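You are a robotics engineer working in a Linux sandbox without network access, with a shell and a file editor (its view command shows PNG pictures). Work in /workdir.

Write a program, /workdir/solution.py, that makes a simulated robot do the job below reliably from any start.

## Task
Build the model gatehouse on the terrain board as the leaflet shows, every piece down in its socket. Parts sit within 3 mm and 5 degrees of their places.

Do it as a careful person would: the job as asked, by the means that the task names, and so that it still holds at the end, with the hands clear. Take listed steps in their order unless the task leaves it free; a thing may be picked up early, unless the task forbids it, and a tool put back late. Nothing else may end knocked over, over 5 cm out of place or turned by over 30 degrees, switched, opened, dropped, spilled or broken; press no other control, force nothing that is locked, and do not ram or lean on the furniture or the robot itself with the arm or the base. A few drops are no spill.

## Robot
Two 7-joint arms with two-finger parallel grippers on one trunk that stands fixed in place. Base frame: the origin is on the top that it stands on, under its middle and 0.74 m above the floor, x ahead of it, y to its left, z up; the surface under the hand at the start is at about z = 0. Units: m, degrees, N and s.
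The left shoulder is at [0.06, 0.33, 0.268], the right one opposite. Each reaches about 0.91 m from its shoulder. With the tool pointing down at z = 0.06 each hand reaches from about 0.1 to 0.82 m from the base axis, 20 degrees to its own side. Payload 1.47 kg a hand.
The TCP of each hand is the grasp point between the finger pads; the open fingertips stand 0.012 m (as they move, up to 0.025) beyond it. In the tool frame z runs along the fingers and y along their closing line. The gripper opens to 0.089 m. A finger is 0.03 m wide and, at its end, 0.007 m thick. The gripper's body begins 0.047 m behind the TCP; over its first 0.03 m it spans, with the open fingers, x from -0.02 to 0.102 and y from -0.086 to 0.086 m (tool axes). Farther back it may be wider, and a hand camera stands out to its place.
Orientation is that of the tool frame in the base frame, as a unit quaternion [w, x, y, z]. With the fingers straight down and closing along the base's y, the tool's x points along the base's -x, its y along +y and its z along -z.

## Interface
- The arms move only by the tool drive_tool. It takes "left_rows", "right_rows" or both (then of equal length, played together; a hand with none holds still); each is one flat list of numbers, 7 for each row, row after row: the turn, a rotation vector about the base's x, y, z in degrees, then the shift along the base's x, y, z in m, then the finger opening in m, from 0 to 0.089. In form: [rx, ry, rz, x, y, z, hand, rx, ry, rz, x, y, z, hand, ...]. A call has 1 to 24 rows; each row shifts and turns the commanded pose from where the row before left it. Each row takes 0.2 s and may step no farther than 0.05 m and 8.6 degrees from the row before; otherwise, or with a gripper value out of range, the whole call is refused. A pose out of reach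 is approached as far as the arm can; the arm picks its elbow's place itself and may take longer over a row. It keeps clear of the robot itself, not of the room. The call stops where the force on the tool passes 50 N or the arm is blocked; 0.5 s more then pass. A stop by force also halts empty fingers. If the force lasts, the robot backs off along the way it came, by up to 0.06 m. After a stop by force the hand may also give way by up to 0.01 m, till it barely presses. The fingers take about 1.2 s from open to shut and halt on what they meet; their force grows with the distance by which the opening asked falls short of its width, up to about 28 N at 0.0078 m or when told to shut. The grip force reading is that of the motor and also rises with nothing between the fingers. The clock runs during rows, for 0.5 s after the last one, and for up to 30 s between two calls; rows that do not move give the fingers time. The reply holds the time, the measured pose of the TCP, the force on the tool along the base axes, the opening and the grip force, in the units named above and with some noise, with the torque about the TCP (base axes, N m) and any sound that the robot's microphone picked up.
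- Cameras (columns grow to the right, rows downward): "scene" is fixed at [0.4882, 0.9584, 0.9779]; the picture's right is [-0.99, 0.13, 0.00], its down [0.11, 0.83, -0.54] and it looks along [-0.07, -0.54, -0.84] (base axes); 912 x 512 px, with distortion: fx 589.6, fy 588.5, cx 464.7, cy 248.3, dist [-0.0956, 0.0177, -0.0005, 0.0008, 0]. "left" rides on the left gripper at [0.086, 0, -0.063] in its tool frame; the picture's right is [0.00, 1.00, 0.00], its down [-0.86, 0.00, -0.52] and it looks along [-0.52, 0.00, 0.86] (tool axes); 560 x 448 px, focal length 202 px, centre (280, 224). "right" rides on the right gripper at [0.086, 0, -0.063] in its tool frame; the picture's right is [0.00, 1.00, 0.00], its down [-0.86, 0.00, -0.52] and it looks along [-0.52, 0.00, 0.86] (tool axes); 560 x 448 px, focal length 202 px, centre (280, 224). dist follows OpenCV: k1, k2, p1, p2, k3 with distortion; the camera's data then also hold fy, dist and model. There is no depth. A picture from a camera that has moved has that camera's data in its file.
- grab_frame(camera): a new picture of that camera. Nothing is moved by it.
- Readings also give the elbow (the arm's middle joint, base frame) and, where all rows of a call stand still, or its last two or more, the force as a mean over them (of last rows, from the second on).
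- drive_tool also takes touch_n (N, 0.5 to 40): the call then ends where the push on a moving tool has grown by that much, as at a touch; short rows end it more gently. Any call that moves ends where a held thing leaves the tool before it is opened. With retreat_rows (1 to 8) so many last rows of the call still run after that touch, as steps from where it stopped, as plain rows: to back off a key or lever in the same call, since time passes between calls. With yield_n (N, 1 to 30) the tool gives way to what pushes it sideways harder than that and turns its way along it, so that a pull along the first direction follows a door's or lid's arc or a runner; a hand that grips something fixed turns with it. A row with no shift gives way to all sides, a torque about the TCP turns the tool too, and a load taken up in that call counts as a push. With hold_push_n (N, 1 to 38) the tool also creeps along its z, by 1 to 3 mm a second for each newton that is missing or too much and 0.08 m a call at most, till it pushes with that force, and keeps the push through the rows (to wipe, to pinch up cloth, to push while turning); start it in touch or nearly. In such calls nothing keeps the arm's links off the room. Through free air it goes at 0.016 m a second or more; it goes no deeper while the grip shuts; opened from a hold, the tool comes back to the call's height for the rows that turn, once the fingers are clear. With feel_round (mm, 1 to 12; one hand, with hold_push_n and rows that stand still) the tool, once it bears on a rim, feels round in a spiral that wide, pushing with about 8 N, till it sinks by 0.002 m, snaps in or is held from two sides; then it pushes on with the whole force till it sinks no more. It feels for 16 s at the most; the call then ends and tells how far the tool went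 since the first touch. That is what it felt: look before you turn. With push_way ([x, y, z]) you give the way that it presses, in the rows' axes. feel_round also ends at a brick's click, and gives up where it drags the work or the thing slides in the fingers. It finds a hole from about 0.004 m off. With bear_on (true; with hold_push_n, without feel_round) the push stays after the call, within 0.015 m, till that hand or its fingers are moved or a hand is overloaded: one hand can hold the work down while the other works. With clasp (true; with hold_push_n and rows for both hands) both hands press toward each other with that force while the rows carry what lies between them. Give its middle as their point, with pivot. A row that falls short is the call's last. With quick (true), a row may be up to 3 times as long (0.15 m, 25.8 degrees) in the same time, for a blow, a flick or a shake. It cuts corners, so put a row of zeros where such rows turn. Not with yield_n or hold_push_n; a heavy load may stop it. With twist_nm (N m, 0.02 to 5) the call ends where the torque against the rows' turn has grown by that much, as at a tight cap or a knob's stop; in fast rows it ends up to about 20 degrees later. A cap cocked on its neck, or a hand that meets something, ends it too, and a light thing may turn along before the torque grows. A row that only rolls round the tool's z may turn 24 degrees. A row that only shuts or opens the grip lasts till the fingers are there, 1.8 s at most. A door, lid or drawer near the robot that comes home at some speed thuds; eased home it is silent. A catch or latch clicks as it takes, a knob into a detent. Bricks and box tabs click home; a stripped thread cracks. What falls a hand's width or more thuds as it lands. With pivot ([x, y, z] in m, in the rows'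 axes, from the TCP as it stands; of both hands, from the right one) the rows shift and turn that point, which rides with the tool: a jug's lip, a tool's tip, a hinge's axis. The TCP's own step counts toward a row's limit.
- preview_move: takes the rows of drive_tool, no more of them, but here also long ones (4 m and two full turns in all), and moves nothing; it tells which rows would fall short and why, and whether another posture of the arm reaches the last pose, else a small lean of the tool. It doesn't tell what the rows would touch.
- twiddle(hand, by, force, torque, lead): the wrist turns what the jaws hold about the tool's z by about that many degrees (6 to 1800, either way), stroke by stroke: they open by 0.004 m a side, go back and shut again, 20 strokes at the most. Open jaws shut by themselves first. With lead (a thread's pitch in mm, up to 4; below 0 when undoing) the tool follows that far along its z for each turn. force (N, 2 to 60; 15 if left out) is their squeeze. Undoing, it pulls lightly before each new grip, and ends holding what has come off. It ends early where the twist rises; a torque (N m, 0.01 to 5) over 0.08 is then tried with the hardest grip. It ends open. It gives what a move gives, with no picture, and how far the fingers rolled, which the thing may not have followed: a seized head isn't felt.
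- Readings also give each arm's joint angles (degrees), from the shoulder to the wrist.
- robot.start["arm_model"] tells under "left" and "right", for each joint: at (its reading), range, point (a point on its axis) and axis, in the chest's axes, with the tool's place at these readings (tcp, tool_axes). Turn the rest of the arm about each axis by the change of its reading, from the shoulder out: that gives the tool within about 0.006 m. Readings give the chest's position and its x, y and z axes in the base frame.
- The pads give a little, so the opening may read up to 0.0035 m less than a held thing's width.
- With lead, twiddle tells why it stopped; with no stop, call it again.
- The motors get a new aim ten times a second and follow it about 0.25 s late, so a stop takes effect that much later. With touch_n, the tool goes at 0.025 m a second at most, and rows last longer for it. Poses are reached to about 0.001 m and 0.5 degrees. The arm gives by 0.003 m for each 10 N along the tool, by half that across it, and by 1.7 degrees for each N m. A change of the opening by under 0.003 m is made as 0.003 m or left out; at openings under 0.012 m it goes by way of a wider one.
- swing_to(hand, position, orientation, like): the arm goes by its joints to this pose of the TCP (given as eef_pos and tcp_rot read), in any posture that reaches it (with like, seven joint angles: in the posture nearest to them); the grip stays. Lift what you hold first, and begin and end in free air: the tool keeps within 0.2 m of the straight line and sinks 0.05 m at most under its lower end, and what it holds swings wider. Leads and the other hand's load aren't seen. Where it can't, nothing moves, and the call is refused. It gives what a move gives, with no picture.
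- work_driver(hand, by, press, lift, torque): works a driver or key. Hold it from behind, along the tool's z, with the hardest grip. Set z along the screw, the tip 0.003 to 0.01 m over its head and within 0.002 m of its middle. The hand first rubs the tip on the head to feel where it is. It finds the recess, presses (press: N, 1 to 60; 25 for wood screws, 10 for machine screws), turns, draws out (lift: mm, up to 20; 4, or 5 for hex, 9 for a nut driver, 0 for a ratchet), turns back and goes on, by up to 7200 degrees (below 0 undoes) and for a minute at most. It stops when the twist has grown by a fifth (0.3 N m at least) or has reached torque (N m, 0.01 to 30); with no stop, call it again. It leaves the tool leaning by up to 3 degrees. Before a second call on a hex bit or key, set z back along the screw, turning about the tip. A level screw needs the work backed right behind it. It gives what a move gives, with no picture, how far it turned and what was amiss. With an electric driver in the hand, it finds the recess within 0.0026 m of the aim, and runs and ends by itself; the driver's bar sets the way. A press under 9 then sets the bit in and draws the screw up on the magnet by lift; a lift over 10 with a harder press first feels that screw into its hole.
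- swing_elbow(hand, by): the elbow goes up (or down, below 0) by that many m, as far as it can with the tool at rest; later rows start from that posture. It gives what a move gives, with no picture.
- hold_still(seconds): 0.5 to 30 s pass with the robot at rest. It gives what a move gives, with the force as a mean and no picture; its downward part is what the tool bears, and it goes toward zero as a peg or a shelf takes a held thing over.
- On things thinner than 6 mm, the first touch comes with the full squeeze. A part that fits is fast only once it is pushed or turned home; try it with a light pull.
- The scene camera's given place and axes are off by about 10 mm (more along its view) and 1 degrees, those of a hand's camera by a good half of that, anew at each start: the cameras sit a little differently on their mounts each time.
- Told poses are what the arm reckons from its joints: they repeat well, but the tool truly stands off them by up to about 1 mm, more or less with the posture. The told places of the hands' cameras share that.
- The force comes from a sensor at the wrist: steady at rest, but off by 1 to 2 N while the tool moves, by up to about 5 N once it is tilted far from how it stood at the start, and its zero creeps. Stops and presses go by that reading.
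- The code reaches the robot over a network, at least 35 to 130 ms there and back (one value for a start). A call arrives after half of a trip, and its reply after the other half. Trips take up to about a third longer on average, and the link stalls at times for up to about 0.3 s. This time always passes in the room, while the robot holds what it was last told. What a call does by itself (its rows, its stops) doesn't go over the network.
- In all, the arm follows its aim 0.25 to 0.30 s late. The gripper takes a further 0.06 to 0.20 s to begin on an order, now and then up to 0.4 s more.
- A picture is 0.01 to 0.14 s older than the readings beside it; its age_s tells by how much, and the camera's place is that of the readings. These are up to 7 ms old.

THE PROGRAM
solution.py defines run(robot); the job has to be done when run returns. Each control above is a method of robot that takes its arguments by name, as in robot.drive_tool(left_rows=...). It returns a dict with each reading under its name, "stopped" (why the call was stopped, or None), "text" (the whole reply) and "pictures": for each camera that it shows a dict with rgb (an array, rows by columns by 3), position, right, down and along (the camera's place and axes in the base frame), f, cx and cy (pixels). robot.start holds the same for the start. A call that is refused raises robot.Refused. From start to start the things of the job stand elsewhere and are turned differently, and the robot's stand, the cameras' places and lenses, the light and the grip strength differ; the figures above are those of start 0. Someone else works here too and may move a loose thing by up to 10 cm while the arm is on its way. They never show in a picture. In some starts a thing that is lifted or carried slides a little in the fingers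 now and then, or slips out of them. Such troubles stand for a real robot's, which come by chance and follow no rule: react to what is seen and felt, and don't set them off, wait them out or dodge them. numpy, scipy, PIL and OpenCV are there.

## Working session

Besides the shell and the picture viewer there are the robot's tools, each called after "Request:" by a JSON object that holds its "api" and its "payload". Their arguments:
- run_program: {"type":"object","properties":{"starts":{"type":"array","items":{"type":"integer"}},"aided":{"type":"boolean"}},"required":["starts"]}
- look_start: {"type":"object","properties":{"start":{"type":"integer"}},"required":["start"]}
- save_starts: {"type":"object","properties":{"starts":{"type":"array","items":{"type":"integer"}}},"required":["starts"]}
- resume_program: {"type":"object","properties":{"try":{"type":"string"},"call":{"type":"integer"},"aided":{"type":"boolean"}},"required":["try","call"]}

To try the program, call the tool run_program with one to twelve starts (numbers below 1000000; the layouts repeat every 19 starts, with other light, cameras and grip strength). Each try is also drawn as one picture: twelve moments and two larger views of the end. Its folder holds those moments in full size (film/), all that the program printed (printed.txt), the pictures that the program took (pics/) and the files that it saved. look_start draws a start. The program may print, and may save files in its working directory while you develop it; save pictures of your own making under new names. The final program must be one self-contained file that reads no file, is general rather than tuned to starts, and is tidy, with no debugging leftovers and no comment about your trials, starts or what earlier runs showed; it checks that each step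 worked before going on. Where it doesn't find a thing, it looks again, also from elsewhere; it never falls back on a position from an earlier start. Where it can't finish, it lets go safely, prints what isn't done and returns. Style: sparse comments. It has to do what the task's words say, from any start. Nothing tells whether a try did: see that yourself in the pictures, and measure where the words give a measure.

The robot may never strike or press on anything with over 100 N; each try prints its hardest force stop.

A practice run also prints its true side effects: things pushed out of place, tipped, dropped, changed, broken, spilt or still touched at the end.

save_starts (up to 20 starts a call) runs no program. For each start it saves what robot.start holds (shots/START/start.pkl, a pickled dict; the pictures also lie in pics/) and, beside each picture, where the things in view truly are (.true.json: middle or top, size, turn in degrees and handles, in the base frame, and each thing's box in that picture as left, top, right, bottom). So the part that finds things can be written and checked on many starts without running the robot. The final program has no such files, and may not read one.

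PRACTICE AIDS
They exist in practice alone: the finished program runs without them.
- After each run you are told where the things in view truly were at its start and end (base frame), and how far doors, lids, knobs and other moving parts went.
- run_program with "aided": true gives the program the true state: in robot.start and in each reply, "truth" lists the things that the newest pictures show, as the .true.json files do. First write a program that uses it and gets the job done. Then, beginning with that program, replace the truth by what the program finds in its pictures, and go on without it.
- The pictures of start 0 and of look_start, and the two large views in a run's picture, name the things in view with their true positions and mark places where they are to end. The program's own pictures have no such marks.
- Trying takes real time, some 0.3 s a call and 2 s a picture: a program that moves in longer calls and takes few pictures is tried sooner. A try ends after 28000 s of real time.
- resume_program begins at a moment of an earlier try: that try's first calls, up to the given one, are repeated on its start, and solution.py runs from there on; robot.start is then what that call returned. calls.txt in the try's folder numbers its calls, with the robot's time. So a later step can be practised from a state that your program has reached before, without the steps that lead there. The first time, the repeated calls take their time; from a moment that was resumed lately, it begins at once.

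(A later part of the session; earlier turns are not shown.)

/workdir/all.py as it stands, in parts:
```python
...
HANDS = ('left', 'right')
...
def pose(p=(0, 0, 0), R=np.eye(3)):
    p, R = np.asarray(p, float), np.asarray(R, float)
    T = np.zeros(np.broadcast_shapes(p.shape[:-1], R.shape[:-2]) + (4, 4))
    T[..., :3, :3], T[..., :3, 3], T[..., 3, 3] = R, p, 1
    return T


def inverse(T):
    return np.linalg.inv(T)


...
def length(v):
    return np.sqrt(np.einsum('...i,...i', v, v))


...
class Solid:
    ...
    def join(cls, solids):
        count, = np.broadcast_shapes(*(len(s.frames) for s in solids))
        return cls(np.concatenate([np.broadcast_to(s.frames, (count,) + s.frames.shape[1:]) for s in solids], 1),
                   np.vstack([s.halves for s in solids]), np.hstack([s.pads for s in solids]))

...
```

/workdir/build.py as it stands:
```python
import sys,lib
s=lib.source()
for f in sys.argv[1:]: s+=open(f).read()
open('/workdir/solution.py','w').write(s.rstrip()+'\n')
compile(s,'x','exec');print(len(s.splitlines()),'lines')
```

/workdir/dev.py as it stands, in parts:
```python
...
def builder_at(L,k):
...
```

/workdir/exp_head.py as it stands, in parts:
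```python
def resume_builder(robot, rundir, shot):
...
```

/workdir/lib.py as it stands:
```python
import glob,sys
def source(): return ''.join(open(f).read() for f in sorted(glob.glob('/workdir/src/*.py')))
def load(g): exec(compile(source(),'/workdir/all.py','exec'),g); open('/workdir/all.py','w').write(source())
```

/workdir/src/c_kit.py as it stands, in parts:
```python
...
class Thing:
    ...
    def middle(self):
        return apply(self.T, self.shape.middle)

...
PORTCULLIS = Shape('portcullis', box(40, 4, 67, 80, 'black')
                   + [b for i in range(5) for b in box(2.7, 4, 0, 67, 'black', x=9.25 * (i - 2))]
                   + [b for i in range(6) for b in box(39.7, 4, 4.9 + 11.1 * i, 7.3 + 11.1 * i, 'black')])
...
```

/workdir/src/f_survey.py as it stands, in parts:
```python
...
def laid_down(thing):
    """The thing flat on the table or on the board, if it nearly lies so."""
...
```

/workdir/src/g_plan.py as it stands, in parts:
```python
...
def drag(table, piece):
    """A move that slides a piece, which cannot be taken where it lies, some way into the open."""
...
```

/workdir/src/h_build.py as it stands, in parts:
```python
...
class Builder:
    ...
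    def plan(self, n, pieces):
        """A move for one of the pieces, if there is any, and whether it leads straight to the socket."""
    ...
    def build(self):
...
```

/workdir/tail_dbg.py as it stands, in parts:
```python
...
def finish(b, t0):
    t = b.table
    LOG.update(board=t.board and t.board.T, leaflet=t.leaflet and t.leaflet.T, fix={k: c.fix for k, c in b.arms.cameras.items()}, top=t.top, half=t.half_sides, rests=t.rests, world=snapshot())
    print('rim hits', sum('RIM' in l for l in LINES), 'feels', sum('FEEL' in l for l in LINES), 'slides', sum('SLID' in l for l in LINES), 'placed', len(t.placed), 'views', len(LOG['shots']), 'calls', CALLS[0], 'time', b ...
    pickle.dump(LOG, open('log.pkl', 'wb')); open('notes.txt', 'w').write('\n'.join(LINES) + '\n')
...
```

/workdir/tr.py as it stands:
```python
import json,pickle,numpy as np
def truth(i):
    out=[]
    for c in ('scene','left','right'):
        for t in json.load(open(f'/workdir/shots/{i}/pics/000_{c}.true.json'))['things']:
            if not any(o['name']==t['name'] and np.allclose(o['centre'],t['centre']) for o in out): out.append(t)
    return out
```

```bash
cd /workdir && cat tail_dbg.py tail_drop.py exp_head.py exp_go.py exp_cfg.py n.sh edit.py dev.py; ls runs
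```

```text
# ---- development harness
import pickle, time, traceback
LOG = {'shots': [], 'notes': []}
LINES = []
def note(*a):
    LINES.append(' '.join(str(x) for x in a))
def mm(v): return np.round(np.asarray(v) * 1000, 1).tolist()
def dg(v): return np.round(np.degrees(v), 1).tolist()
_view, _call, _drive = Arms.view, Arms.call, Arms.drive
BUILDER = [None]
def snapshot():
    b = BUILDER[0]
    if not b: return None
    t = b.table
    return dict(board=t.board and t.board.T, leaflet=t.leaflet and t.leaflet.T, loose=[(x.shape.name, x.T) for x in t.loose], placed={k: x.T for k, x in t.placed.items()})
def _logged_view(self, name, picture=None):
    truth = self.state.get('truth')
    if picture is None:
        reply = self.robot.grab_frame(camera=name); picture = reply['pictures'][name]; truth = reply.get('truth')
    view = _view(self, name, picture)
    view.number = len(LOG['shots'])
    note('  picture', view.number, name)
    LOG['shots'].append(dict(name=name, picture=dict(picture, rgb=cv2.imencode('.png', picture['rgb'], [cv2.IMWRITE_PNG_COMPRESSION, 1])[1]), truth=truth, fix=self.cameras[name].fix.copy(), world=snapshot(),
                             held={h: t and (t.shape.name, t.T) for h, t in self.held.items()},
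                             state={k: v for k, v in self.state.items() if k not in ('pictures', 'arm_model', 'truth')}))
    return view
Arms.view = _logged_view
CALLS = [0]
def _logged_call(self, control, **a):
    CALLS[0] += 1
    try:
        return _call(self, control, **a)
    except Trouble as e:
        note('  !call', control, e, *([a['hand'], 'from', np.degrees(self.joints(a['hand'])).round().tolist(), 'to', (np.array(a['like']) * JOINT_SIGN[a['hand']]).round().tolist(), 'other', np.degrees(self.joints(OTHER[a['hand']])).round().tolist()] if control == 'swing_to' else [])); raise
    finally:
        if control == 'swing_to' and self.state['stopped']: note('  swing stopped', self.state['stopped'])
Arms.call = _logged_call
def _logged_drive(self, hand, *a, **k):
    before = self.tool(hand); goal = a[-1]
    stopped = _drive(self, hand, *a, **k)
    T = self.tool(hand)
    note('  drive', mm(goal[:3, 3] - before[:3, 3]), 'miss', mm(T[:3, 3] - goal[:3, 3]), dg(turn_between(goal, T)), 'F', self.force(hand).round(1).tolist(), 'w', mm(self.opening(hand)), 'TOUCH' if 'as much as was asked' in stopped else stopped[:70])
    return stopped
Arms.drive = _logged_drive
def spy(cls, name, tell):
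    old = getattr(cls, name)
    def new(self, *a, **k):
        try:
            out = old(self, *a, **k)
        except Exception as e:
            note('!', name, type(e).__name__, e); raise
        try:
            text = tell(self, out, *a)
        except Exception as e:
            text = f'{name} spy {e!r}'
        if text: note(text)
        return out
    setattr(cls, name, new)
def _plan(b, out, n, pieces):
    m = out[0]
    if not m: return f'STEP {n} no move'
    g = m.source.grasps.tools[m.take]
    return f'STEP {n} {STEPS[n].shape.name} t={b.arms.state["time_s"]:.0f} {m.hand} cost {m.cost:.1f} at {m.source.piece.middle.round(2).tolist()} grasp {mm(g[:3,3])} z {g[:3,2].round(2).tolist()} final {out[1]}'
spy(Builder, 'plan', _plan)
_see_held = Builder.see_held
def _logged_held(b, view):
    hand = b.move.hand
    before = b.arms.held[hand].T.copy(); fit = _see_held(b, view); LOG['shots'][view.number]['held_fit'] = fit.T; D = inverse(view.tool) @ fit.T @ inverse(before)
    tr = [t for t in LOG['shots'][view.number]['truth'] or [] if length(np.array(t['centre']) - fit.middle) < .03]
    note('  held', 'kept' if np.allclose(before, b.arms.held[hand].T) else 'SLID', mm(D[:3, 3]), dg(turn_between(np.eye(4), D)), 'ev', np.round(evidence(fit, [view]), 2).tolist(),
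         *(['true-fit', mm((np.array(tr[0]['centre']) - fit.middle) @ view.tool[:3, :3]), 'zspan', mm(np.ptp(tr[0]['foot_top_z']) - fit.shape.size[2])] if tr else []))
    return fit
Builder.see_held = _logged_held
_sees = Table.sees
def _logged_sees(t, thing, view, *a):
    before = thing.T.copy(); ok = _sees(t, thing, view, *a)
    worth = merit(thing, [view], t.things([thing]))
    if not ok or worth < .5 or not a or a[0] > .3: note('  sees', thing.shape.name, ok, mm(thing.T[:3, 3] - before[:3, 3]), dg(turn_between(before, thing.T)[2]), round(worth, 2))
    return ok
Table.sees = _logged_sees
_see_model = Table.see_model
def _logged_model(t, view, point, others=()):
    before = t.board.T.copy(); rest = _see_model(t, view, point, others); D = t.board.T @ inverse(before)
    note('  model moved', mm(apply(D, point) - point), dg(turn_between(np.eye(4), D)[2]), 'rest', mm(apply(rest, point) - point), dg(turn_between(np.eye(4), rest)), 'ev', round(evidence(Thing(BOARD, rest @ t.board.T), [view], t.things([t.board]) + list(others))[0], 2))
    return rest
Table.see_model = _logged_model
spy(Builder, 'seated', lambda b, out, n, views: f'  seated {n} {out} views {len(views)} merit {merit(b.table.placed[n], views, b.table.things([b.table.placed[n]])):.2f}')
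spy(Arms, 'feel_round', lambda a, out, hand: f'  FEEL {a.force(hand).round(1).tolist()} {a.state["stopped"]}')
spy(Builder, 'take_rim_height', lambda b, out, lower: f'  RIM lower {mm(lower)}')
for name in ('take', 'place', 'set_down', 'put_aside', 'inspect', 'slide'):
    spy(Builder, name, lambda b, out, *a, name=name: f'  done {name}' if name not in ('take', 'place') else None)
spy(Table, 'take_stock', lambda t, out: f'stock {len(t.loose)} unknown {[(s.frames[0,0,:2,3].round(2).tolist(), (s.halves[0,:2]*2).round(2).tolist()) for s in t.unknown]}')
spy(Table, 'seek', lambda t, out, *a: f'  FOUND {out.shape.name} {out.middle.round(3).tolist()} up {out.T[2,:3].round(2).tolist()}')
spy(Table, 'study', lambda t, out, guess, views: f'  study {guess.shape.name} {guess.middle.round(3).tolist()} -> {out[0]:.2f} {out[1] and out[1].middle.round(3).tolist()} cpu {time.process_time():.0f}')
spy(Table, 'look', lambda t, out, *a: None if out else f'  no look at {a[0].round(2).tolist()}')
def finish(b, t0):
    t = b.table
    LOG.update(board=t.board and t.board.T, leaflet=t.leaflet and t.leaflet.T, fix={k: c.fix for k, c in b.arms.cameras.items()}, top=t.top, half=t.half_sides, rests=t.rests, world=snapshot())
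    print('rim hits', sum('RIM' in l for l in LINES), 'feels', sum('FEEL' in l for l in LINES), 'slides', sum('SLID' in l for l in LINES), 'placed', len(t.placed), 'views', len(LOG['shots']), 'calls', CALLS[0], 'time', b.arms.state['time_s'], 'real', round(time.time() - t0), 'cpu', round(time.process_time()), 'MB', __import__('resource').getrusage(0).ru_maxrss // 1000)
    pickle.dump(LOG, open('log.pkl', 'wb')); open('notes.txt', 'w').write('\n'.join(LINES) + '\n')
_init = Builder.__init__
def _kept_init(b, robot):
    _init(b, robot); BUILDER[0] = b
Builder.__init__ = _kept_init
_run = run
def run(robot):
    t0 = time.time()
    try:
        _run(robot)
    except Exception:
        print(traceback.format_exc()[-600:])
    finish(BUILDER[0], t0)

# ---- fault injection for development
DROP = dict(rng=None, due=None, done=set())
_take = Builder.take
def _drop_take(b):
    if DROP['rng'] is None: DROP['rng'] = np.random.default_rng(int(b.arms.robot.start['pictures']['left']['rgb'].sum()) % 100000 + SEED)
    n, rng = b.due()[0], DROP['rng']; DROP['due'] = None
    if n not in DROP['done']:
        DROP['done'].add(n)
        if rng.random() < CHANCE.get(n, CHANCE['*']): DROP['due'] = int(rng.choice([0, 1, 1, 1, 2, 3], 1)[0])
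    _take(b)
Builder.take = _drop_take
_call2 = Arms.call
def _drop_call(self, control, **a):
    hand = next((h for h in HANDS if self.held[h]), None); rng = DROP['rng']
    if hand and DROP['due'] is not None and control in ('swing_to', 'drive_tool'):
        DROP['due'] -= 1
        if DROP['due'] < 0:
            DROP['due'] = None; share = rng.uniform(.3, 1)
            if control == 'swing_to':
                q = self.joints(hand) + share * (np.radians(a['like']) * JOINT_SIGN[hand] - self.joints(hand)); T = link_frames(hand, q)[-1]
                _call2(self, control, hand=hand, position=T[:3, 3].tolist(), orientation=np.roll(Rotation.from_matrix(T[:3, :3]).as_quat(), 1).tolist(), like=(np.degrees(q) * JOINT_SIGN[hand]).tolist())
            else:
                rows = np.reshape(a[hand + '_rows'], (-1, 7)); rows[:, :6] *= share
                _call2(self, control, **dict(a, **{hand + '_rows': rows.ravel().tolist()}))
            T = self.tool(hand); room = BUILDER[0].table.room(unseen_height=0)
            if self.loaded_gripper(hand).at(T).gap(room, .05) > .035:
                _call2(self, 'drive_tool', **{hand + '_rows': [*map(float, np.r_[rng.uniform(-6, 6, 2), 0]), 0., 0., 0., 0.] * 2})
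            note('  INJECT', self.held[hand].shape.name, self.tool(hand)[:3, 3].round(3).tolist())
            self.state = self.robot.drive_tool(**{hand + '_rows': [0.] * 6 + [float(min(self.grasped + .012, .089))]})
            self.state = self.robot.hold_still(seconds=.5)
            return _call2(self, 'drive_tool', **{hand + '_rows': [0.] * 7})
    return _call2(self, control, **a)
Arms.call = _drop_call

def resume_builder(robot, rundir, shot):
    import sys; sys.path.insert(0, '/workdir')
    L = pickle.load(open(f'/workdir/runs/{rundir}/log.pkl', 'rb')); s = L['shots'][shot]
    shapes = {x.name: x for x in [st.shape for st in STEPS] + [BLOCK]}
    class Fake: start = dict(robot.start, pictures={x['name']: dict(x['picture'], rgb=cv2.imdecode(x['picture']['rgb'], 1) if x['picture']['rgb'].ndim < 3 else x['picture']['rgb']) for x in L['shots'][:2]})
    b = Builder(Fake); t, a, w = b.table, b.arms, s['world']; a.robot = robot; t.views.clear()
    for h in HANDS:
        a.cameras[h].fix = L['fix'][h]; a.cameras[h].slack = MM
        a.held[h] = s['held'][h] and Thing(shapes[s['held'][h][0]], s['held'][h][1].copy())
        a.asked[h] = 0.0 if a.held[h] else float(a.opening(h))
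        if a.held[h]: a.grasped = float(a.opening(h))
    t.board = Thing(BOARD, w['board']); t.loose = [Thing(shapes[n], T) for n, T in w['loose']]; t.placed = {k: Thing(STEPS[k].shape, T) for k, T in w['placed'].items()}
    t.leaflet = Thing(LEAFLET, L['leaflet']); t.rests = L['rests']; t.unseen_height = LOOSE_HEIGHT; t.active = s['name']
    global find_top
    old = find_top; find_top = lambda *a: (L['top'], L['half']); t.find_walls(.005); find_top = old
    return b
def run(robot):
    b = resume_builder(robot, RUN, SHOT); b.table.survey = lambda: None
    t0 = time.time()
    try:
        PREP(b); b.build(); b.finish()
    except Exception: print(traceback.format_exc()[-600:])
    finish(b, t0)
SEED, CHANCE = 0, {'*': .15, 4: 1}
#!/bin/bash
# short notes: n.sh run from to
sed -n "/^STEP $2 /,/^STEP $3 /p" runs/$1/notes.txt | grep -v -e "model moved" -e "drive.*[0-9] $" | sed -e 's/ F \[.*\] w/ w/' -e 's/curtain //' | awk '/picture/{p=$2;next}{print (p?"#" p:"") $0;p=""}' | cut -c1-${4:-150}
def sub(p,a,b):
    p='/workdir/'+p;s=open(p).read(); assert s.count(a)==1,(p,a,s.count(a)); open(p,'w').write(s.replace(a,b))
def between(p,a,b,new):
    p='/workdir/'+p;s=open(p).read(); i=s.index(a); j=s.index(b,i+1) if b else len(s); open(p,'w').write(s[:i]+new+s[j:])
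import lib;lib.load(globals())
import pickle,time,json
from tr import truth
NAMES={'grey tower storey':GREY,'beige tower storey':BEIGE,'battlement':BATTLEMENT,'yellow banner':BANNER,'red roof':ROOF,'gate arch':ARCH,'portcullis':PORTCULLIS,'curtain wall':WALL,'wooden bridge':BRIDGE,'treasure chest':CHEST,'slotted block':BLOCK,'terrain board':BOARD,'gatehouse leaflet':LEAFLET}
def thing_of(t):
    s=NAMES.get(t['name'])
    if s is None: return None
    T=pose(t['centre'][:2]+[t['foot_top_z'][0]],rot(2,t['yaw']*DEG))
    return Thing(s,T@LEAFLET_LEAN if s is LEAFLET else T)
def robot_solid(d,cam,pad=0.0):
    out=[MAST]
    for h in HANDS:
        F=link_frames(h,np.radians(d[h+'_joint angles'])*JOINT_SIGN[h]);w=np.array(d[h+'_grip_width'])
        g=(PALM+fingers(w) if h==cam else gripper(w)).at(F[-1]);g.pads=g.pads+pad
        out+=[STANDS[h],g]+link_solids(h,F)
    return Solid.join(out)
def start_views(i):
    d=pickle.load(open(f'shots/{i}/start.pkl','rb'))
    return [View(d['pictures'][c],Camera(),robot_solid(d,c,.005)) for c in ('scene','left','right')]
def draw(view,things,K=1,others=(),crop=None,size=300):
    im=np.clip(view.rgb,0,255)[...,::-1].copy();im[~view.free]=im[~view.free]*.5+[60,0,60];im=(255*(im/255.)**.8).astype(np.uint8)
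    o=np.zeros(2);sz=(int(im.shape[1]*K),int(im.shape[0]*K))
    if crop is not None:
        uv=view.project(apply(crop.T,crop.shape.corners));m=(uv.min(0)+uv.max(0))/2;r=(uv.max(0)-uv.min(0)).max()/2*1.25+6;K=size/2/r;o=size/2-K*m;sz=(size,size)
    im=cv2.warpAffine(im,np.array([[K,0,o[0]],[0,K,o[1]]],float),sz,flags=cv2.INTER_CUBIC)
    for t in things:
        p,_=visible_edges(view,t,[x for x in (*things,*others) if x is not t])
        for u in view.project(p)*K+o: cv2.circle(im,tuple(u.round().astype(int).tolist()),1 if K>2.5 else 0,(0,255,0) if t.shape is not BOARD else (0,0,255),-1)
    return im
def sheet(ims,cols,name='v/a.png'):
    h=max(i.shape[0] for i in ims);w=max(i.shape[1] for i in ims)
    ims=[np.pad(i,((0,h-i.shape[0]),(0,w-i.shape[1]),(0,0))) for i in ims]
    while len(ims)%cols: ims.append(ims[0]*0)
    cv2.imwrite(name,np.vstack([np.hstack(ims[k:k+cols]) for k in range(0,len(ims),cols)]))
_pload=pickle.load
def _load(f):
    L=_pload(f)
    if isinstance(L,dict) and 'shots' in L:
        for s in L['shots']:
            if s['picture']['rgb'].ndim<3: s['picture']['rgb']=cv2.imdecode(s['picture']['rgb'],1)
    return L
pickle.load=_load
class FakeRobot:
    class Refused(Exception): pass
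    def __init__(s,start): s.start=start
def load_log(d,fix=True):
    L=pickle.load(open(d+'/log.pkl','rb'));arms=Arms(FakeRobot(L['shots'][0]['state']))
    if fix and 'fix' in L:
        for k,f in [(k,L['fix'][k]) for k in HANDS]: arms.cameras[k].fix=f;arms.cameras[k].slack=MM
    V=[]
    for s in L['shots']:
        arms.state=s['state'];v=arms.view(s['name'],s['picture']);v.name=s['name'];v.shot=s;V.append(v)
    return L,arms,V
def log_truth(L,shots=None):
    out=[]
    for s in shots or L['shots']:
        for t in s['truth'] or []:
            if not any(o['name']==t['name'] and np.allclose(o['centre'],t['centre'],atol=.002) for o in out): out.append(t)
    return out
def table_from(d):
    L,arms,V=load_log(d);arms.robot.start=dict(L['shots'][0]['state'],pictures={s['name']:s['picture'] for s in L['shots'][:2]})
    t=Table(arms);t.views=V;t.board=Thing(BOARD,L['board']);t.leaflet=Thing(LEAFLET,L['leaflet']);t.rests=L['rests'];t.unseen_height=LOOSE_HEIGHT;t.find_walls(.005)
    return L,arms,t
def truth_table(i):
    d=pickle.load(open(f'shots/{i}/start.pkl','rb'));arms=Arms(FakeRobot(d));t=Table(arms)
    import glob;logs=sorted(glob.glob(f'runs/00[78]_start{i}/log.pkl'))
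    T=[x for x in map(thing_of,log_truth(pickle.load(open(logs[-1],'rb'))) if logs else truth(i)) if x]
    t.board=[x for x in T if x.shape is BOARD][0];lf=[x for x in T if x.shape is LEAFLET]
    t.leaflet=lf[0] if lf else Thing(LEAFLET,t.board.T@pose((0,.36,0))@LEAFLET_LEAN)
    t.loose=[x for x in T if x.shape not in (BOARD,LEAFLET)]
    global find_top
    old=find_top;find_top=lambda *a:(t.board.T@pose((0,.06,0)),np.array([.75,.45]));t.find_walls(.005);find_top=old
    t.unseen_height=LOOSE_HEIGHT;t.choose_rests()
    for h in HANDS: d[h+'_joint angles']=np.degrees(t.rests[h])*JOINT_SIGN[h]
    return t
SHAPES={s.name:s for s in NAMES.values()}
def world_of(shot):
    w=shot['world'];return Thing(BOARD,w['board']),[Thing(SHAPES[n],T) for n,T in w['loose']],{k:Thing(STEPS[k].shape,T) for k,T in w['placed'].items()}
def tool_of(shot):
    a=Arms(FakeRobot(shot['state']));return a.tool(shot['name'])
def held_of(shot):
    h=shot['held'][shot['name']];return h and Thing(SHAPES[h[0]],tool_of(shot)@h[1])
def one_view(L,k):
    s=L['shots'][k];arms=Arms(FakeRobot(s['state']));arms.cameras[s['name']].fix=s['fix'];arms.cameras[s['name']].slack=MM
    v=arms.view(s['name'],s['picture']);v.shot=s;return v
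def builder_at(L,k):
    s=L['shots'][k];arms=Arms(FakeRobot(dict(L['shots'][0]['state'],pictures={x['name']:x['picture'] for x in L['shots'][:2]})))
    b=Builder(arms.robot);t=b.table;a=b.arms;a.state=s['state']
    for h in HANDS: a.cameras[h].fix=L['fix'][h];a.cameras[h].slack=MM
    t.board,t.loose,t.placed=world_of(s);t.leaflet=Thing(LEAFLET,L['leaflet']);t.rests=L['rests'];t.unseen_height=LOOSE_HEIGHT;t.active=s['name']
    global find_top
    old=find_top;find_top=lambda *a:(L['top'],L['half']);t.find_walls(.005);find_top=old
    for h in HANDS: a.held[h]=s['held'][h] and Thing(SHAPES[s['held'][h][0]],s['held'][h][1].copy())
    return b
007_start11
007_start7
007_start8
008_start0
008_start1
008_start10
008_start11
008_start2
008_start3
008_start4
008_start5
008_start7
008_start9
009_start4
010_start4
011_start4
012_start1
012_start6
013_start6
014_start1
014_start4
014_start6
015_start0
015_start1
015_start10
015_start11
015_start12
015_start13
015_start2
015_start3
015_start5
015_start7
015_start8
015_start9
016_start8
017_start0
017_start1
017_start3
017_start5
017_start7
017_start9
018_start3
019_start13
019_start14
019_start15
019_start4
019_start5
019_start6
020_start5
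021_start5
022_start5
023_start5
024_start5
025_start16
025_start17
025_start18
025_start6
```

```bash
cd /workdir && export OMP_NUM_THREADS=1 && python3 build.py && for s in 18 16 6; do echo "== $s"; cat runs/025_start$s/printed.txt | tail -12; grep -n -A32 "INJECT portcullis" runs/025_start$s/notes.txt | grep -v "model moved" | cut -c1-170 | head -50; done
```

```text
1950 lines
== 18
Trouble: the portcullis slipped out of the fingers.
Trouble: there is no way to take the portcullis.
Trouble: there is no way to take the portcullis.
Trouble: there is no way to take the portcullis.
Trouble: there is no way to take the portcullis.
Trouble: there is no way to take the portcullis.
Trouble: there is no way to take the portcullis.
Trouble: there is no way to take the portcullis.
Trouble: there is no way to take the portcullis.
Giving up: too many attempts came to nothing.
Not in place: portcullis, grey storey, grey storey, beige storey, beige storey, battlement, beige storey, banner, roof, bridge.
rim hits 0 feels 1 slides 0 placed 4 views 120 calls 330 time 1123.8 real 1479 cpu 580 MB 803
141:  INJECT portcullis [0.364, 0.048, 0.205]
142-  !call drive_tool the portcullis slipped out of the fingers
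143-! place Dropped the portcullis slipped out of the fingers
144-  picture 59 left
145-  picture 60 left
146-  picture 61 left
147-  picture 62 left
148-  study portcullis [0.3, 0.101, 0.002] -> 0.66 [0.299, 0.103, -0.0] cpu 77
149-  FOUND portcullis [0.299, 0.103, -0.0] up [0.01, 1.0, 0.01]
150-  picture 63 left
152-  picture 64 left
154-  seated 0 False views 2 merit 0.42
155-  seated 1 True views 2 merit 0.68
156-  seated 2 True views 2 merit 0.66
157-  seated 3 True views 2 merit 0.65
158-  picture 65 left
160-  seated 0 False views 3 merit 0.42
161-  picture 66 left
163-  seated 0 True views 4 merit 0.46
164-  done inspect
165-! plan Trouble there is no way to take the portcullis
166-  picture 67 left
167-  picture 68 left
168-  picture 69 left
169-  picture 70 left
170-  study portcullis [0.309, 0.093, 0.002] -> 0.66 [0.299, 0.103, -0.0] cpu 135
171-  FOUND portcullis [0.299, 0.103, -0.0] up [-0.02, 1.0, -0.0]
172-  picture 71 left
== 16
Trouble: the portcullis slipped out of the fingers.
Trouble: the fingers did not close on the portcullis as they should.
Trouble: there is no way to take the portcullis.
Trouble: there is no way to take the portcullis.
Trouble: there is no way to take the portcullis.
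Trouble: there is no way to take the portcullis.
Trouble: there is no way to take the portcullis.
Trouble: there is no way to take the portcullis.
Trouble: there is no way to take the portcullis.
Giving up: too many attempts came to nothing.
Not in place: portcullis, grey storey, grey storey, beige storey, beige storey, battlement, beige storey, banner, roof, bridge.
rim hits 0 feels 2 slides 0 placed 4 views 116 calls 339 time 1026.9 real 1377 cpu 530 MB 788
168:  INJECT portcullis [0.361, 0.282, 0.206]
169-  !call drive_tool the portcullis slipped out of the fingers
170-! place Dropped the portcullis slipped out of the fingers
171-  picture 66 left
172-  picture 67 left
173-  picture 68 left
174-  picture 69 left
175-  study portcullis [0.371, 0.247, 0.024] -> 0.73 [0.371, 0.247, 0.025] cpu 99
176-  FOUND portcullis [0.371, 0.247, 0.025] up [-0.01, 1.0, -0.0]
177-  picture 70 left
179-  picture 71 left
181-  seated 0 True views 2 merit 0.64
182-  seated 1 True views 2 merit 0.80
183-  seated 2 True views 2 merit 0.76
184-  seated 3 True views 2 merit 0.78
185-  done inspect
186-STEP 4 portcullis t=492 right cost 11.8 at [0.37, 0.25, 0.02] grasp [0.0, 24.3, 41.5] z [-0.0, -1.0, 0.0] final False
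187-  picture 72 right
188-  sees portcullis True [-0.7, 0.3, 0.0] -0.1 0.77
189-  drive [-1.7, 0.9, -70.3] miss [-0.0, 0.1, 0.9] [-0.1, 0.2, 0.0] F [0.3, 0.9, -0.1] w 58.1 
190-  picture 73 right
191-  sees portcullis True [0.1, 0.4, 0.0] -0.3 0.81
192-  drive [-0.5, 0.3, -20.7] miss [-0.3, 0.2, -0.0] [-0.2, 0.2, 0.2] F [0.4, 1.0, -0.2] w 58.1 
193-! take Trouble the fingers did not close on the portcullis as they should
194-  drive [0.1, 0.1, 90.0] miss [0.3, -0.4, -0.5] [0.0, 0.0, 0.0] F [0.3, 0.9, -0.5] w 57.1 
195-  picture 74 right
196-  picture 75 right
197-  picture 76 right
198-  picture 77 right
199-  study portcullis [0.353, 0.246, 0.024] -> 0.77 [0.353, 0.246, 0.024] cpu 124
200-  FOUND portcullis [0.353, 0.246, 0.024] up [0.0, 1.0, 0.0]
== 6
Trouble: the portcullis slipped out of the fingers.
Trouble: the fingers did not close on the portcullis as they should.
Trouble: the fingers did not close on the portcullis as they should.
Trouble: the fingers did not close on the portcullis as they should.
Trouble: the fingers did not close on the portcullis as they should.
Trouble: the fingers did not close on the portcullis as they should.
Trouble: the fingers did not close on the portcullis as they should.
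Trouble: the fingers did not close on the portcullis as they should.
Trouble: the fingers did not close on the portcullis as they should.
Giving up: too many attempts came to nothing.
Not in place: portcullis, grey storey, grey storey, beige storey, beige storey, battlement, beige storey, banner, roof, bridge.
rim hits 0 feels 1 slides 0 placed 4 views 128 calls 434 time 1251.2 real 1445 cpu 458 MB 945
140:  INJECT portcullis [0.247, 0.296, 0.203]
141-  !call drive_tool the portcullis slipped out of the fingers
142-! place Dropped the portcullis slipped out of the fingers
143-  picture 59 left
144-  picture 60 left
145-  picture 61 left
146-  picture 62 left
147-  study portcullis [0.227, 0.225, 0.002] -> 0.75 [0.226, 0.225, 0.002] cpu 74
148-  FOUND portcullis [0.226, 0.225, 0.002] up [0.0, 1.0, 0.0]
149-  picture 63 left
151-  picture 64 left
153-  seated 0 False views 2 merit 0.48
154-  seated 1 True views 2 merit 0.71
155-  seated 2 True views 2 merit 0.70
156-  seated 3 True views 2 merit 0.75
157-  picture 65 left
159-  seated 0 True views 3 merit 0.55
160-  done inspect
161-STEP 4 portcullis t=482 left cost 13.9 at [0.23, 0.22, 0.0] grasp [0.0, 24.3, 41.5] z [-0.0, -1.0, 0.0] final False
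162-  picture 66 left
163-  sees portcullis True [0.1, -0.3, 0.0] 0.0 0.65
164-  drive [0.0, -0.3, -90.4] miss [-0.1, 0.5, 0.3] [0.1, -0.1, -0.0] F [0.0, 0.3, -0.2] w 48.1 
165-  picture 67 left
166-  sees portcullis True [-0.6, 0.0, 0.0] -0.0 0.75
167-  drive [-0.6, -0.3, -20.4] miss [-0.4, -0.0, -0.0] [0.0, -0.0, 0.0] F [-0.1, 0.6, -0.3] w 48.1 
168-! take Trouble the fingers did not close on the portcullis as they should
169-  drive [-0.0, -0.0, 110.0] miss [-0.3, 0.1, -1.9] [-0.1, -0.0, -0.0] F [-0.1, 0.5, -0.3] w 48.1 
170-  picture 68 left
171-  picture 69 left
172-  picture 70 left
```

```bash
cd /workdir && export OMP_NUM_THREADS=1 && cat > t41.py <<'E'
from dev import *
import sys
for run,shot in (('025_start18',66),('025_start16',79),('025_start6',65)):
    L=pickle.load(open(f'runs/{run}/log.pkl','rb'))
    b=builder_at(L,shot);t=b.table
    p=[x for x in t.loose if x.shape is PORTCULLIS]
    print(run,[ (x.middle.round(4).tolist()) for x in p],[ (x['centre'],x['foot_top_z']) for x in L['shots'][shot]['truth'] if x['name']=='portcullis'])
    p=p[0]
    f=laid_down(p)
    if f: print(' laid',f.middle.round(4)); p.T=f.T
    print(' in board frame',(inverse(t.board.T)@pose(p.middle))[:3,3].round(3), (inverse(t.board.T)@p.T)[:3,2].round(2))
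    t0=time.time();m,straight=b.plan(4,[p]);print(' plan',m and (m.cost,m.hand,m.target.piece.middle.round(3)),straight,round(time.time()-t0))
    t0=time.time();m=drag(t,p);print(' drag',m and (m.cost,m.hand,(m.target.piece.middle-p.middle).round(3),m.source.tools[m.take].round(2).tolist()),round(time.time()-t0))
    if m:
        p.T=m.target.piece.T
        t0=time.time();m,straight=b.plan(4,[p]);print(' plan',m and (m.cost,m.hand,m.target.piece.middle.round(3)),straight,round(time.time()-t0))
E
python3 t41.py; for s in 18 16 6; do grep -n "" runs/025_start$s/calls.txt | head -3; done
```

```text
025_start18 [[0.2986, 0.1027, -0.0001]] [([0.299, 0.103, 0.002], [0.0, 0.004])]
 laid [0.2986 0.1027 0.002 ]
 in board frame [-0.154 -0.016  0.003] [-0.01 -1.    0.  ]
 plan None False 3
 drag (np.float64(1.5080845119225221), 'left', array([-0.019,  0.046,  0.   ]), [[-1.0, 0.0, -0.0, 0.29], [0.0, 1.0, -0.0, 0.11], [0.0, 0.0, -1.0, 0.03], [0.0, 0.0, 0.0, 1.0]]) 4
 plan (np.float64(11.885295291911412), 'left', array([0.229, 0.024, 0.023])) False 7
025_start16 [[0.3535, 0.2457, 0.024]] [([0.354, 0.246, 0.024], [0.022, 0.026])]
 laid [0.3535 0.2457 0.024 ]
 in board frame [-0.073 -0.038  0.024] [ 0.42  0.91 -0.  ]
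 plan None False 2
 drag (np.float64(1.9918231707370695), 'left', array([0.  , 0.05, 0.  ]), [[0.0, 1.0, 0.0, 0.36], [1.0, -0.0, 0.0, 0.24], [0.0, 0.0, -1.0, 0.05], [0.0, 0.0, 0.0, 1.0]]) 3
 plan (np.float64(19.722500531156882), 'left', array([ 0.27 , -0.1  ,  0.002])) False 5
025_start6 [[0.2261, 0.2249, 0.002]] [([0.226, 0.225, 0.002], [0.0, 0.004])]
 laid [0.2261 0.2249 0.002 ]
 in board frame [-0.176 -0.089  0.002] [ 0.51 -0.86  0.  ]
 plan (np.float64(13.879284326060702), 'left', array([ 0.23 , -0.026,  0.024])) False 6
 drag (np.float64(1.4914908377901002), 'left', array([0.046, 0.019, 0.   ]), [[-0.5, -0.87, 0.0, 0.23], [-0.87, 0.5, 0.0, 0.21], [0.0, 0.0, -1.0, 0.03], [0.0, 0.0, 0.0, 1.0]]) 2
 plan (np.float64(11.830603427500076), 'right', array([ 0.25 , -0.056,  0.024])) False 5
1:1 1.1 s drive_tool
2:2 2.7 s swing_to
3:3 3.9 s hold_still
1:1 1.1 s drive_tool
2:2 2.3 s swing_to
3:3 3.4 s hold_still
1:1 0.9 s drive_tool
2:2 2.2 s swing_to
3:3 3.3 s hold_still
```

```bash
cd /workdir && export OMP_NUM_THREADS=1 && cat > callof.py <<'E'
import sys,pickle
run,shot=sys.argv[1],int(sys.argv[2])
L=pickle.load(open(f'runs/{run}/log.pkl','rb'));t=L['shots'][shot]['state']['time_s']
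lines=[l.split() for l in open(f'runs/{run}/calls.txt')]
print(t,L['shots'][shot]['name'],[' '.join(l) for l in lines if len(l)>1 and abs(float(l[1])-t)<2.5])
E
python3 callof.py 025_start18 66; python3 callof.py 025_start16 79; python3 callof.py 025_start6 65
cat > exp_cfg.py <<'E'
RUN, SHOT = '025_start18', 66
def PREP(b):
    for x in b.table.loose:
        if x.shape is PORTCULLIS: x.T = laid_down(x).T
    due = b.due
    b.due = lambda: [n for n in due() if n < 5]
E
python3 build.py tail_dbg.py exp_head.py exp_cfg.py exp_go.py
```

```text
482.9 left ['266 481.7 s swing_to', '267 482.9 s hold_still', '268 483.1 s grab_frame']
563.0 right ['320 561.9 s swing_to', '321 563.0 s hold_still', '322 563.0 s grab_frame']
481.5 left ['275 480.4 s swing_to', '276 481.5 s hold_still', '277 481.6 s grab_frame']
2093 lines
```

```bash
cd /workdir && export OMP_NUM_THREADS=1 && cat > exp_go.py <<'E'
def run(robot):
    def miss(case):
        s = pickle.load(open(f'/workdir/runs/{case[0]}/log.pkl', 'rb'))['shots'][case[1]]['state']
        return sum(length(np.subtract(s[h + '_eef_pos'], robot.start[h + '_eef_pos'])) for h in HANDS)
    case = min(CASES, key=miss); print(case)
    b = resume_builder(robot, *case); b.table.survey = lambda: None
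    t0 = time.time()
    try:
        PREP(b); b.build(); b.finish()
    except Exception: print(traceback.format_exc()[-600:])
    finish(b, t0)
E
cat > exp_cfg.py <<'E'
CASES = [('025_start18', 66), ('025_start16', 79), ('025_start6', 65)]
PATIENCE = 14
def PREP(b):
    for x in b.table.loose:
        if x.shape is PORTCULLIS: x.T = laid_down(x).T
    due = b.due
    b.due = lambda: [n for n in due() if n < 5]
E
python3 build.py tail_dbg.py exp_head.py exp_cfg.py exp_go.py
```

```text
2098 lines
```

Request:
{"api": "resume_program", "payload": {"try": "025_start18", "call": 268, "aided": true}}

```text
start 18: the program ran to its end; ended at 841 s after 158 calls; force stops 0; side effects: none; picture: runs/026_start18/film.png
truly, at the start (base frame, m): grey tower storey middle [0.149, 0.137, 0.029], turned -174.0 degrees; grey tower storey middle [0.482, -0.14, 0.029], turned 33.0 degrees; beige tower storey middle [0.466, 0.146, 0.024], turned -36.0 degrees; beige tower storey middle [0.375, -0.246, 0.024], turned -80.0 degrees; beige tower storey middle [0.363, -0.354, 0.024], turned -83.0 degrees; battlement middle [0.502, -0.037, 0.015], turned -164.0 degrees; yellow banner middle [0.17, 0.243, 0.039], turned 128.0 degrees; red roof middle [0.476, -0.42, 0.029], turned -158.0 degrees; gate arch middle [0.368, 0.178, 0.035], turned -56.0 degrees; portcullis middle [0.391, 0.279, 0.044], turned -63.0 degrees; curtain wall middle [0.367, 0.366, 0.027], turned 127.0 degrees; curtain wall middle [0.283, -0.455, 0.027], turned -94.0 degrees; wooden bridge middle [0.258, -0.337, 0.009], turned 22.0 degrees; treasure chest middle [0.14, -0.409, 0.014], turned -65.0 degrees; terrain board middle [0.315, -0.05, 0.011], turned -90.0 degrees; gatehouse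 leaflet middle [0.687, -0.123, 0.133], turned -88.0 degrees
truly, at the end (base frame, m): grey tower storey middle [0.149, 0.137, 0.029], turned -174.0 degrees; grey tower storey middle [0.482, -0.14, 0.029], turned 33.0 degrees; beige tower storey middle [0.466, 0.146, 0.024], turned -36.0 degrees; beige tower storey middle [0.375, -0.246, 0.024], turned -80.0 degrees; beige tower storey middle [0.363, -0.354, 0.024], turned -83.0 degrees; battlement middle [0.502, -0.037, 0.015], turned -164.0 degrees; yellow banner middle [0.17, 0.243, 0.039], turned 128.0 degrees; red roof middle [0.476, -0.42, 0.029], turned -158.0 degrees; gate arch middle [0.305, -0.05, 0.05], turned 90.0 degrees; portcullis middle [0.305, -0.051, 0.062], turned 90.0 degrees; curtain wall middle [0.373, -0.119, 0.041], turned 90.0 degrees; curtain wall middle [0.373, 0.018, 0.041], turned -90.0 degrees; wooden bridge middle [0.258, -0.337, 0.009], turned 22.0 degrees; treasure chest middle [0.38, -0.05, 0.028], turned 91.0 degrees
('025_start18', 66)
rim hits 0 feels 0 slides 0 placed 5 views 42 calls 118 time 841.0 real 364 cpu 122 MB 291
```

```bash
cd /workdir && grep -v "model moved" runs/026_start18/notes.txt | cut -c1-170
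```

```text
  picture 0 left
  picture 1 right
STEP 4 no move
  picture 2 left
  sees portcullis True [-0.7, 0.1, 0.0] -0.0 0.72
  drive [-1.1, 0.3, -70.0] miss [0.2, -0.1, 0.1] [-0.2, 0.1, 0.1] F [0.0, 0.2, 0.3] w 0.0 
  picture 3 left
  sees portcullis True [0.3, -0.1, 0.0] -0.1 0.74
  drive [0.1, 0.1, -41.2] miss [-0.2, -0.5, 6.0] [0.3, -0.1, 0.2] F [0.0, 0.5, 0.9] w 0.0 TOUCH
  drive [-19.1, 46.2, 0.0] miss [2.2, -1.0, 0.2] [-0.3, -0.1, -0.0] F [-0.1, -0.8, 4.2] w 0.0 
  done slide
  drive [-0.1, -0.0, 105.0] miss [-0.3, 1.3, -0.7] [0.2, 0.0, 0.0] F [0.1, 0.2, 0.2] w 0.0 
  picture 4 left
  picture 5 left
  picture 6 left
  picture 7 left
  study portcullis [0.282, 0.148, 0.002] -> 0.61 [0.281, 0.148, -0.0] cpu 25
  FOUND portcullis [0.281, 0.148, -0.0] up [-0.01, 1.0, -0.01]
  picture 8 left
  picture 9 left
  seated 0 False views 2 merit 0.42
  seated 1 True views 2 merit 0.73
  seated 2 True views 2 merit 0.63
  seated 3 True views 2 merit 0.72
  picture 10 left
  seated 0 True views 3 merit 0.49
  done inspect
STEP 4 no move
  picture 11 left
  sees portcullis True [0.2, 0.1, -0.0] -0.0 0.66
  drive [-0.3, -0.0, -80.4] miss [-0.1, 0.2, -0.2] [-0.2, 0.0, 0.0] F [-0.3, 0.3, 0.4] w 0.0 
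  picture 12 left
  sees beige storey True [0.3, 0.2, 0.0] 0.9 0.47
  sees portcullis True [0.1, 0.2, 0.0] -0.2 0.75
  drive [0.1, 0.3, -41.1] miss [0.4, -0.8, 8.2] [-0.2, 0.0, 0.2] F [0.1, 0.5, 0.9] w 0.0 TOUCH
  drive [50.0, 0.0, 0.0] miss [-0.7, 1.0, 0.0] [0.0, 0.0, 0.0] F [-0.9, 0.7, 4.0] w 0.0 
  done slide
  drive [0.0, 0.1, 105.0] miss [-0.5, 0.5, -0.4] [0.1, -0.1, 0.0] F [0.1, 0.4, 0.2] w 0.0 
  picture 13 left
  picture 14 left
  picture 15 left
  picture 16 left
  study portcullis [0.34, 0.148, 0.002] -> 0.55 [0.328, 0.149, 0.0] cpu 51
  picture 17 left
  picture 18 left
  picture 19 left
  study portcullis [0.34, 0.149, 0.002] -> 0.57 [0.329, 0.149, 0.0] cpu 71
  picture 20 left
  picture 21 left
  picture 22 left
  picture 23 left
  picture 24 left
  picture 25 left
  study portcullis [0.341, 0.149, 0.002] -> 0.67 [0.328, 0.149, 0.002] cpu 102
  FOUND portcullis [0.328, 0.149, 0.002] up [-0.0, 1.0, 0.0]
  picture 26 left
  picture 27 left
  seated 0 True views 2 merit 0.44
  seated 1 True views 2 merit 0.70
  seated 2 True views 2 merit 0.67
  seated 3 True views 2 merit 0.71
  done inspect
STEP 4 portcullis t=722 left cost 11.8 at [0.33, 0.15, 0.0] grasp [0.0, 24.3, 41.5] z [-0.0, -1.0, 0.0] final False
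  picture 28 left
  sees portcullis True [0.9, 0.3, 0.0] 0.1 0.6
  drive [0.2, 0.8, -90.4] miss [-0.2, -0.1, -0.0] [0.0, 0.1, -0.1] F [0.1, -0.1, 0.3] w 57.7 
  picture 29 left
  sees portcullis True [-0.3, -0.3, 0.0] -0.0 0.65
  drive [-0.1, -0.2, -20.3] miss [0.1, 0.1, 0.6] [0.0, 0.1, -0.1] F [-0.1, -0.2, 0.5] w 57.7 
  drive [0.0, 0.0, -10.0] miss [-0.2, 0.2, 4.7] [0.0, 0.0, 0.0] F [-0.4, 0.3, 1.1] w 57.7 TOUCH
  drive [0.0, -0.0, 2.6] miss [0.1, -0.3, -0.0] [0.0, 0.0, 0.0] F [0.0, 0.3, 0.4] w 57.7 
  drive [0.0, 0.0, 110.0] miss [0.2, 0.1, 0.1] [0.0, 0.0, 0.0] F [0.4, 0.0, 0.4] w 39.9 
  picture 30 left
  held kept [-0.1, -0.2, 0.8] [0.0, 0.1, -0.0] ev [0.82, 0.78] true-fit [-0.2, -0.5, -0.8] zspan -76.0
  drive [-0.6, 0.3, -66.4] miss [0.2, 0.1, 0.3] [0.0, -0.0, 0.4] F [0.0, 0.2, 0.6] w 39.9 
  picture 31 left
  held kept [-0.1, -0.2, 1.0] [-0.0, 0.3, -0.0] ev [0.79, 0.7] true-fit [0.1, -0.0, -1.1] zspan -76.0
  drive [-0.2, -0.2, -33.1] miss [0.7, -0.3, 8.5] [-0.0, -0.2, -0.2] F [0.2, 0.0, 0.6] w 39.9 TOUCH
  drive [0.0, 0.0, 90.0] miss [0.0, 0.2, 0.7] [-0.1, -0.1, 0.0] F [0.2, -0.2, 0.4] w 47.9 
  picture 32 left
  sees portcullis True [0.3, -0.3, 0.0] -0.0 0.53
  done set_down
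STEP 4 portcullis t=769 left cost 7.6 at [0.23, 0.02, 0.02] grasp [0.0, 14.4, 89.6] z [-0.0, -0.87, -0.5] final True
  picture 33 left
  sees portcullis True [0.4, 0.4, 0.0] 0.1 0.56
  drive [-4.5, -0.2, -81.2] miss [0.4, 0.2, -0.2] [0.1, -0.1, -0.0] F [-0.4, 0.1, 0.6] w 58.1 
  picture 34 left
  sees portcullis True [-0.2, -0.3, 0.0] -0.1 0.67
  drive [12.9, -0.4, -23.1] miss [0.6, -0.4, -0.4] [-0.0, -0.1, 0.0] F [-0.3, 0.2, 0.6] w 58.1 
  drive [0.0, 0.0, 100.0] miss [0.2, -0.3, 0.1] [0.0, 0.0, 0.0] F [-0.5, 0.5, 0.3] w 39.9 
  picture 35 left
  held kept [0.2, -0.4, 0.1] [-0.0, -0.5, -0.0] ev [0.86, 0.94] true-fit [0.6, -0.6, -2.1] zspan 0.0
  drive [-3.0, 0.5, -23.6] miss [-0.0, 0.2, -0.3] [-0.1, -0.0, 0.0] F [0.7, 0.4, 0.9] w 39.9 
  picture 36 left
  held kept [0.3, 0.3, 0.2] [-0.0, -0.6, -0.0] ev [0.86, 0.95] true-fit [1.0, -0.7, -2.6] zspan 0.0
  drive [-0.1, 0.2, -68.6] miss [-0.3, -0.6, 2.4] [-0.1, -0.0, 0.0] F [0.6, 0.5, 1.2] w 39.9 TOUCH
  picture 37 left
  held kept [0.1, -0.3, 0.0] [-0.0, -0.1, 0.0] ev [0.58, 0.48] true-fit [11.3, -1.6, 3.5] zspan -11.0
  drive [14.4, -0.1, 68.5] miss [0.4, 0.4, 0.2] [0.0, 0.0, 0.0] F [0.7, 0.4, 0.5] w 47.9 
  picture 38 left
  seated 4 True views 1 merit 0.77
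  picture 39 left
  picture 40 left
  seated 0 True views 2 merit 0.56
  seated 1 True views 2 merit 0.71
  seated 2 True views 2 merit 0.70
  seated 3 True views 2 merit 0.66
  seated 4 False views 2 merit 0.35
  picture 41 left
  seated 4 True views 3 merit 0.45
  done inspect
```

Request:
{"api": "resume_program", "payload": {"try": "025_start16", "call": 322, "aided": true}}

```text
start 16: the program ran to its end; ended at 799 s after 142 calls; force stops 0; side effects: none; picture: runs/027_start16/film.png
truly, at the start (base frame, m): grey tower storey middle [0.444, 0.478, 0.029], turned -2.0 degrees; grey tower storey middle [0.564, 0.101, 0.029], turned 30.0 degrees; beige tower storey middle [0.569, 0.318, 0.024], turned 53.0 degrees; beige tower storey middle [0.487, 0.042, 0.024], turned -79.0 degrees; beige tower storey middle [0.179, 0.0, 0.024], turned 35.0 degrees; battlement middle [0.635, 0.238, 0.015], turned -23.0 degrees; yellow banner middle [0.498, 0.423, 0.039], turned 27.0 degrees; red roof middle [0.007, 0.164, 0.029], turned 121.0 degrees; gate arch middle [0.459, 0.336, 0.035], turned 39.0 degrees; portcullis middle [0.367, 0.403, 0.044], turned -162.0 degrees; curtain wall middle [0.518, 0.284, 0.027], turned 52.0 degrees; curtain wall middle [0.362, -0.023, 0.027], turned 105.0 degrees; wooden bridge middle [0.113, -0.074, 0.009], turned -17.0 degrees; treasure chest middle [0.115, 0.084, 0.014], turned 139.0 degrees; slotted block middle [0.367, 0.402, 0.012], turned -162.0 degrees; terrain board middle [0.329, 0.166, 0.011], turned -135.0 degrees
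truly, at the end (base frame, m): grey tower storey middle [0.444, 0.478, 0.029], turned -2.0 degrees; grey tower storey middle [0.564, 0.101, 0.029], turned 30.0 degrees; beige tower storey middle [0.569, 0.318, 0.024], turned 53.0 degrees; beige tower storey middle [0.487, 0.042, 0.024], turned -79.0 degrees; beige tower storey middle [0.179, 0.0, 0.024], turned 35.0 degrees; battlement middle [0.635, 0.238, 0.015], turned -23.0 degrees; yellow banner middle [0.498, 0.423, 0.039], turned 27.0 degrees; red roof middle [0.007, 0.164, 0.029], turned 121.0 degrees; gate arch middle [0.321, 0.173, 0.05], turned -135.0 degrees; portcullis middle [0.321, 0.173, 0.062], turned 45.0 degrees; curtain wall middle [0.322, 0.077, 0.041], turned -135.0 degrees; curtain wall middle [0.418, 0.174, 0.041], turned -135.0 degrees; wooden bridge middle [0.113, -0.074, 0.009], turned -17.0 degrees; treasure chest middle [0.375, 0.119, 0.028], turned -135.0 degrees; masking tape middle [0.304, -0.445, 0.013], turned -120.0 degrees
('025_start16', 79)
Trouble: the portcullis is not where it was.
rim hits 0 feels 0 slides 0 placed 5 views 37 calls 107 time 798.9 real 277 cpu 61 MB 240
```

Request:
{"api": "resume_program", "payload": {"try": "025_start6", "call": 277, "aided": true}}

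```text
start 6: the program ran to its end; ended at 961 s after 242 calls; force stops 0; side effects: none; picture: runs/028_start6/film.png
truly, at the start (base frame, m): grey tower storey middle [0.149, 0.203, 0.029], turned 99.0 degrees; grey tower storey middle [0.5, -0.178, 0.029], turned -24.0 degrees; beige tower storey middle [0.422, 0.41, 0.024], turned -3.0 degrees; beige tower storey middle [0.092, -0.145, 0.024], turned -6.0 degrees; beige tower storey middle [0.106, -0.064, 0.024], turned -65.0 degrees; battlement middle [0.383, 0.286, 0.015], turned 42.0 degrees; yellow banner middle [0.278, 0.376, 0.039], turned -151.0 degrees; red roof middle [0.51, -0.341, 0.029], turned 49.0 degrees; gate arch middle [0.347, 0.499, 0.035], turned -96.0 degrees; portcullis middle [0.208, 0.3, 0.044], turned -56.0 degrees; curtain wall middle [0.503, 0.149, 0.027], turned -160.0 degrees; curtain wall middle [0.35, -0.35, 0.027], turned -81.0 degrees; wooden bridge middle [0.485, -0.037, 0.009], turned -9.0 degrees; treasure chest middle [0.355, -0.211, 0.014], turned -33.0 degrees; gatehouse leaflet middle [0.667, -0.021, 0.133], turned -91.0 degrees; terrain board middle [0.315, 0.05, 0.011], turned -90.0 degrees
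truly, at the end (base frame, m): grey tower storey middle [0.148, 0.202, 0.029], turned 99.0 degrees; grey tower storey middle [0.5, -0.178, 0.029], turned -24.0 degrees; beige tower storey middle [0.422, 0.41, 0.024], turned -3.0 degrees; beige tower storey middle [0.092, -0.145, 0.024], turned -6.0 degrees; beige tower storey middle [0.106, -0.064, 0.024], turned -65.0 degrees; battlement middle [0.383, 0.286, 0.015], turned 42.0 degrees; yellow banner middle [0.278, 0.376, 0.039], turned -151.0 degrees; red roof middle [0.51, -0.341, 0.029], turned 49.0 degrees; gate arch middle [0.305, 0.05, 0.05], turned -89.0 degrees; portcullis middle [0.35, -0.189, 0.002], turned -180.0 degrees; curtain wall middle [0.373, 0.118, 0.041], turned 90.0 degrees; curtain wall middle [0.372, -0.018, 0.041], turned 90.0 degrees; wooden bridge middle [0.486, -0.039, 0.009], turned -9.0 degrees; treasure chest middle [0.38, 0.05, 0.028], turned 90.0 degrees; terrain board middle [0.315, 0.05, 0.011], turned -90.0 degrees; slotted block middle [0.209, 0.301, 0.012], turned -56.0 degrees
('025_start6', 65)
Trouble: the portcullis sits badly in the fingers.
Trouble: the portcullis sits badly in the fingers.
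Trouble: the portcullis slipped out of the fingers.
Trouble: the portcullis sits badly in the fingers.
Trouble: the portcullis sits badly in the fingers.
Trouble: the portcullis sits badly in the fingers.
Trouble: the portcullis sits badly in the fingers.
Traceback (most recent call last):
  File "solution.py", line 2096, in run
    PREP(b); b.build(); b.finish()
             ~~~~~~~^^
  File "solution.py", line 1909, in build
    raise Trouble('too many attempts came to nothing')
<run_path>.Trouble: too many attempts came to nothing

rim hits 0 feels 0 slides 0 placed 4 views 51 calls 193 time 960.5 real 407 cpu 112 MB 442
```

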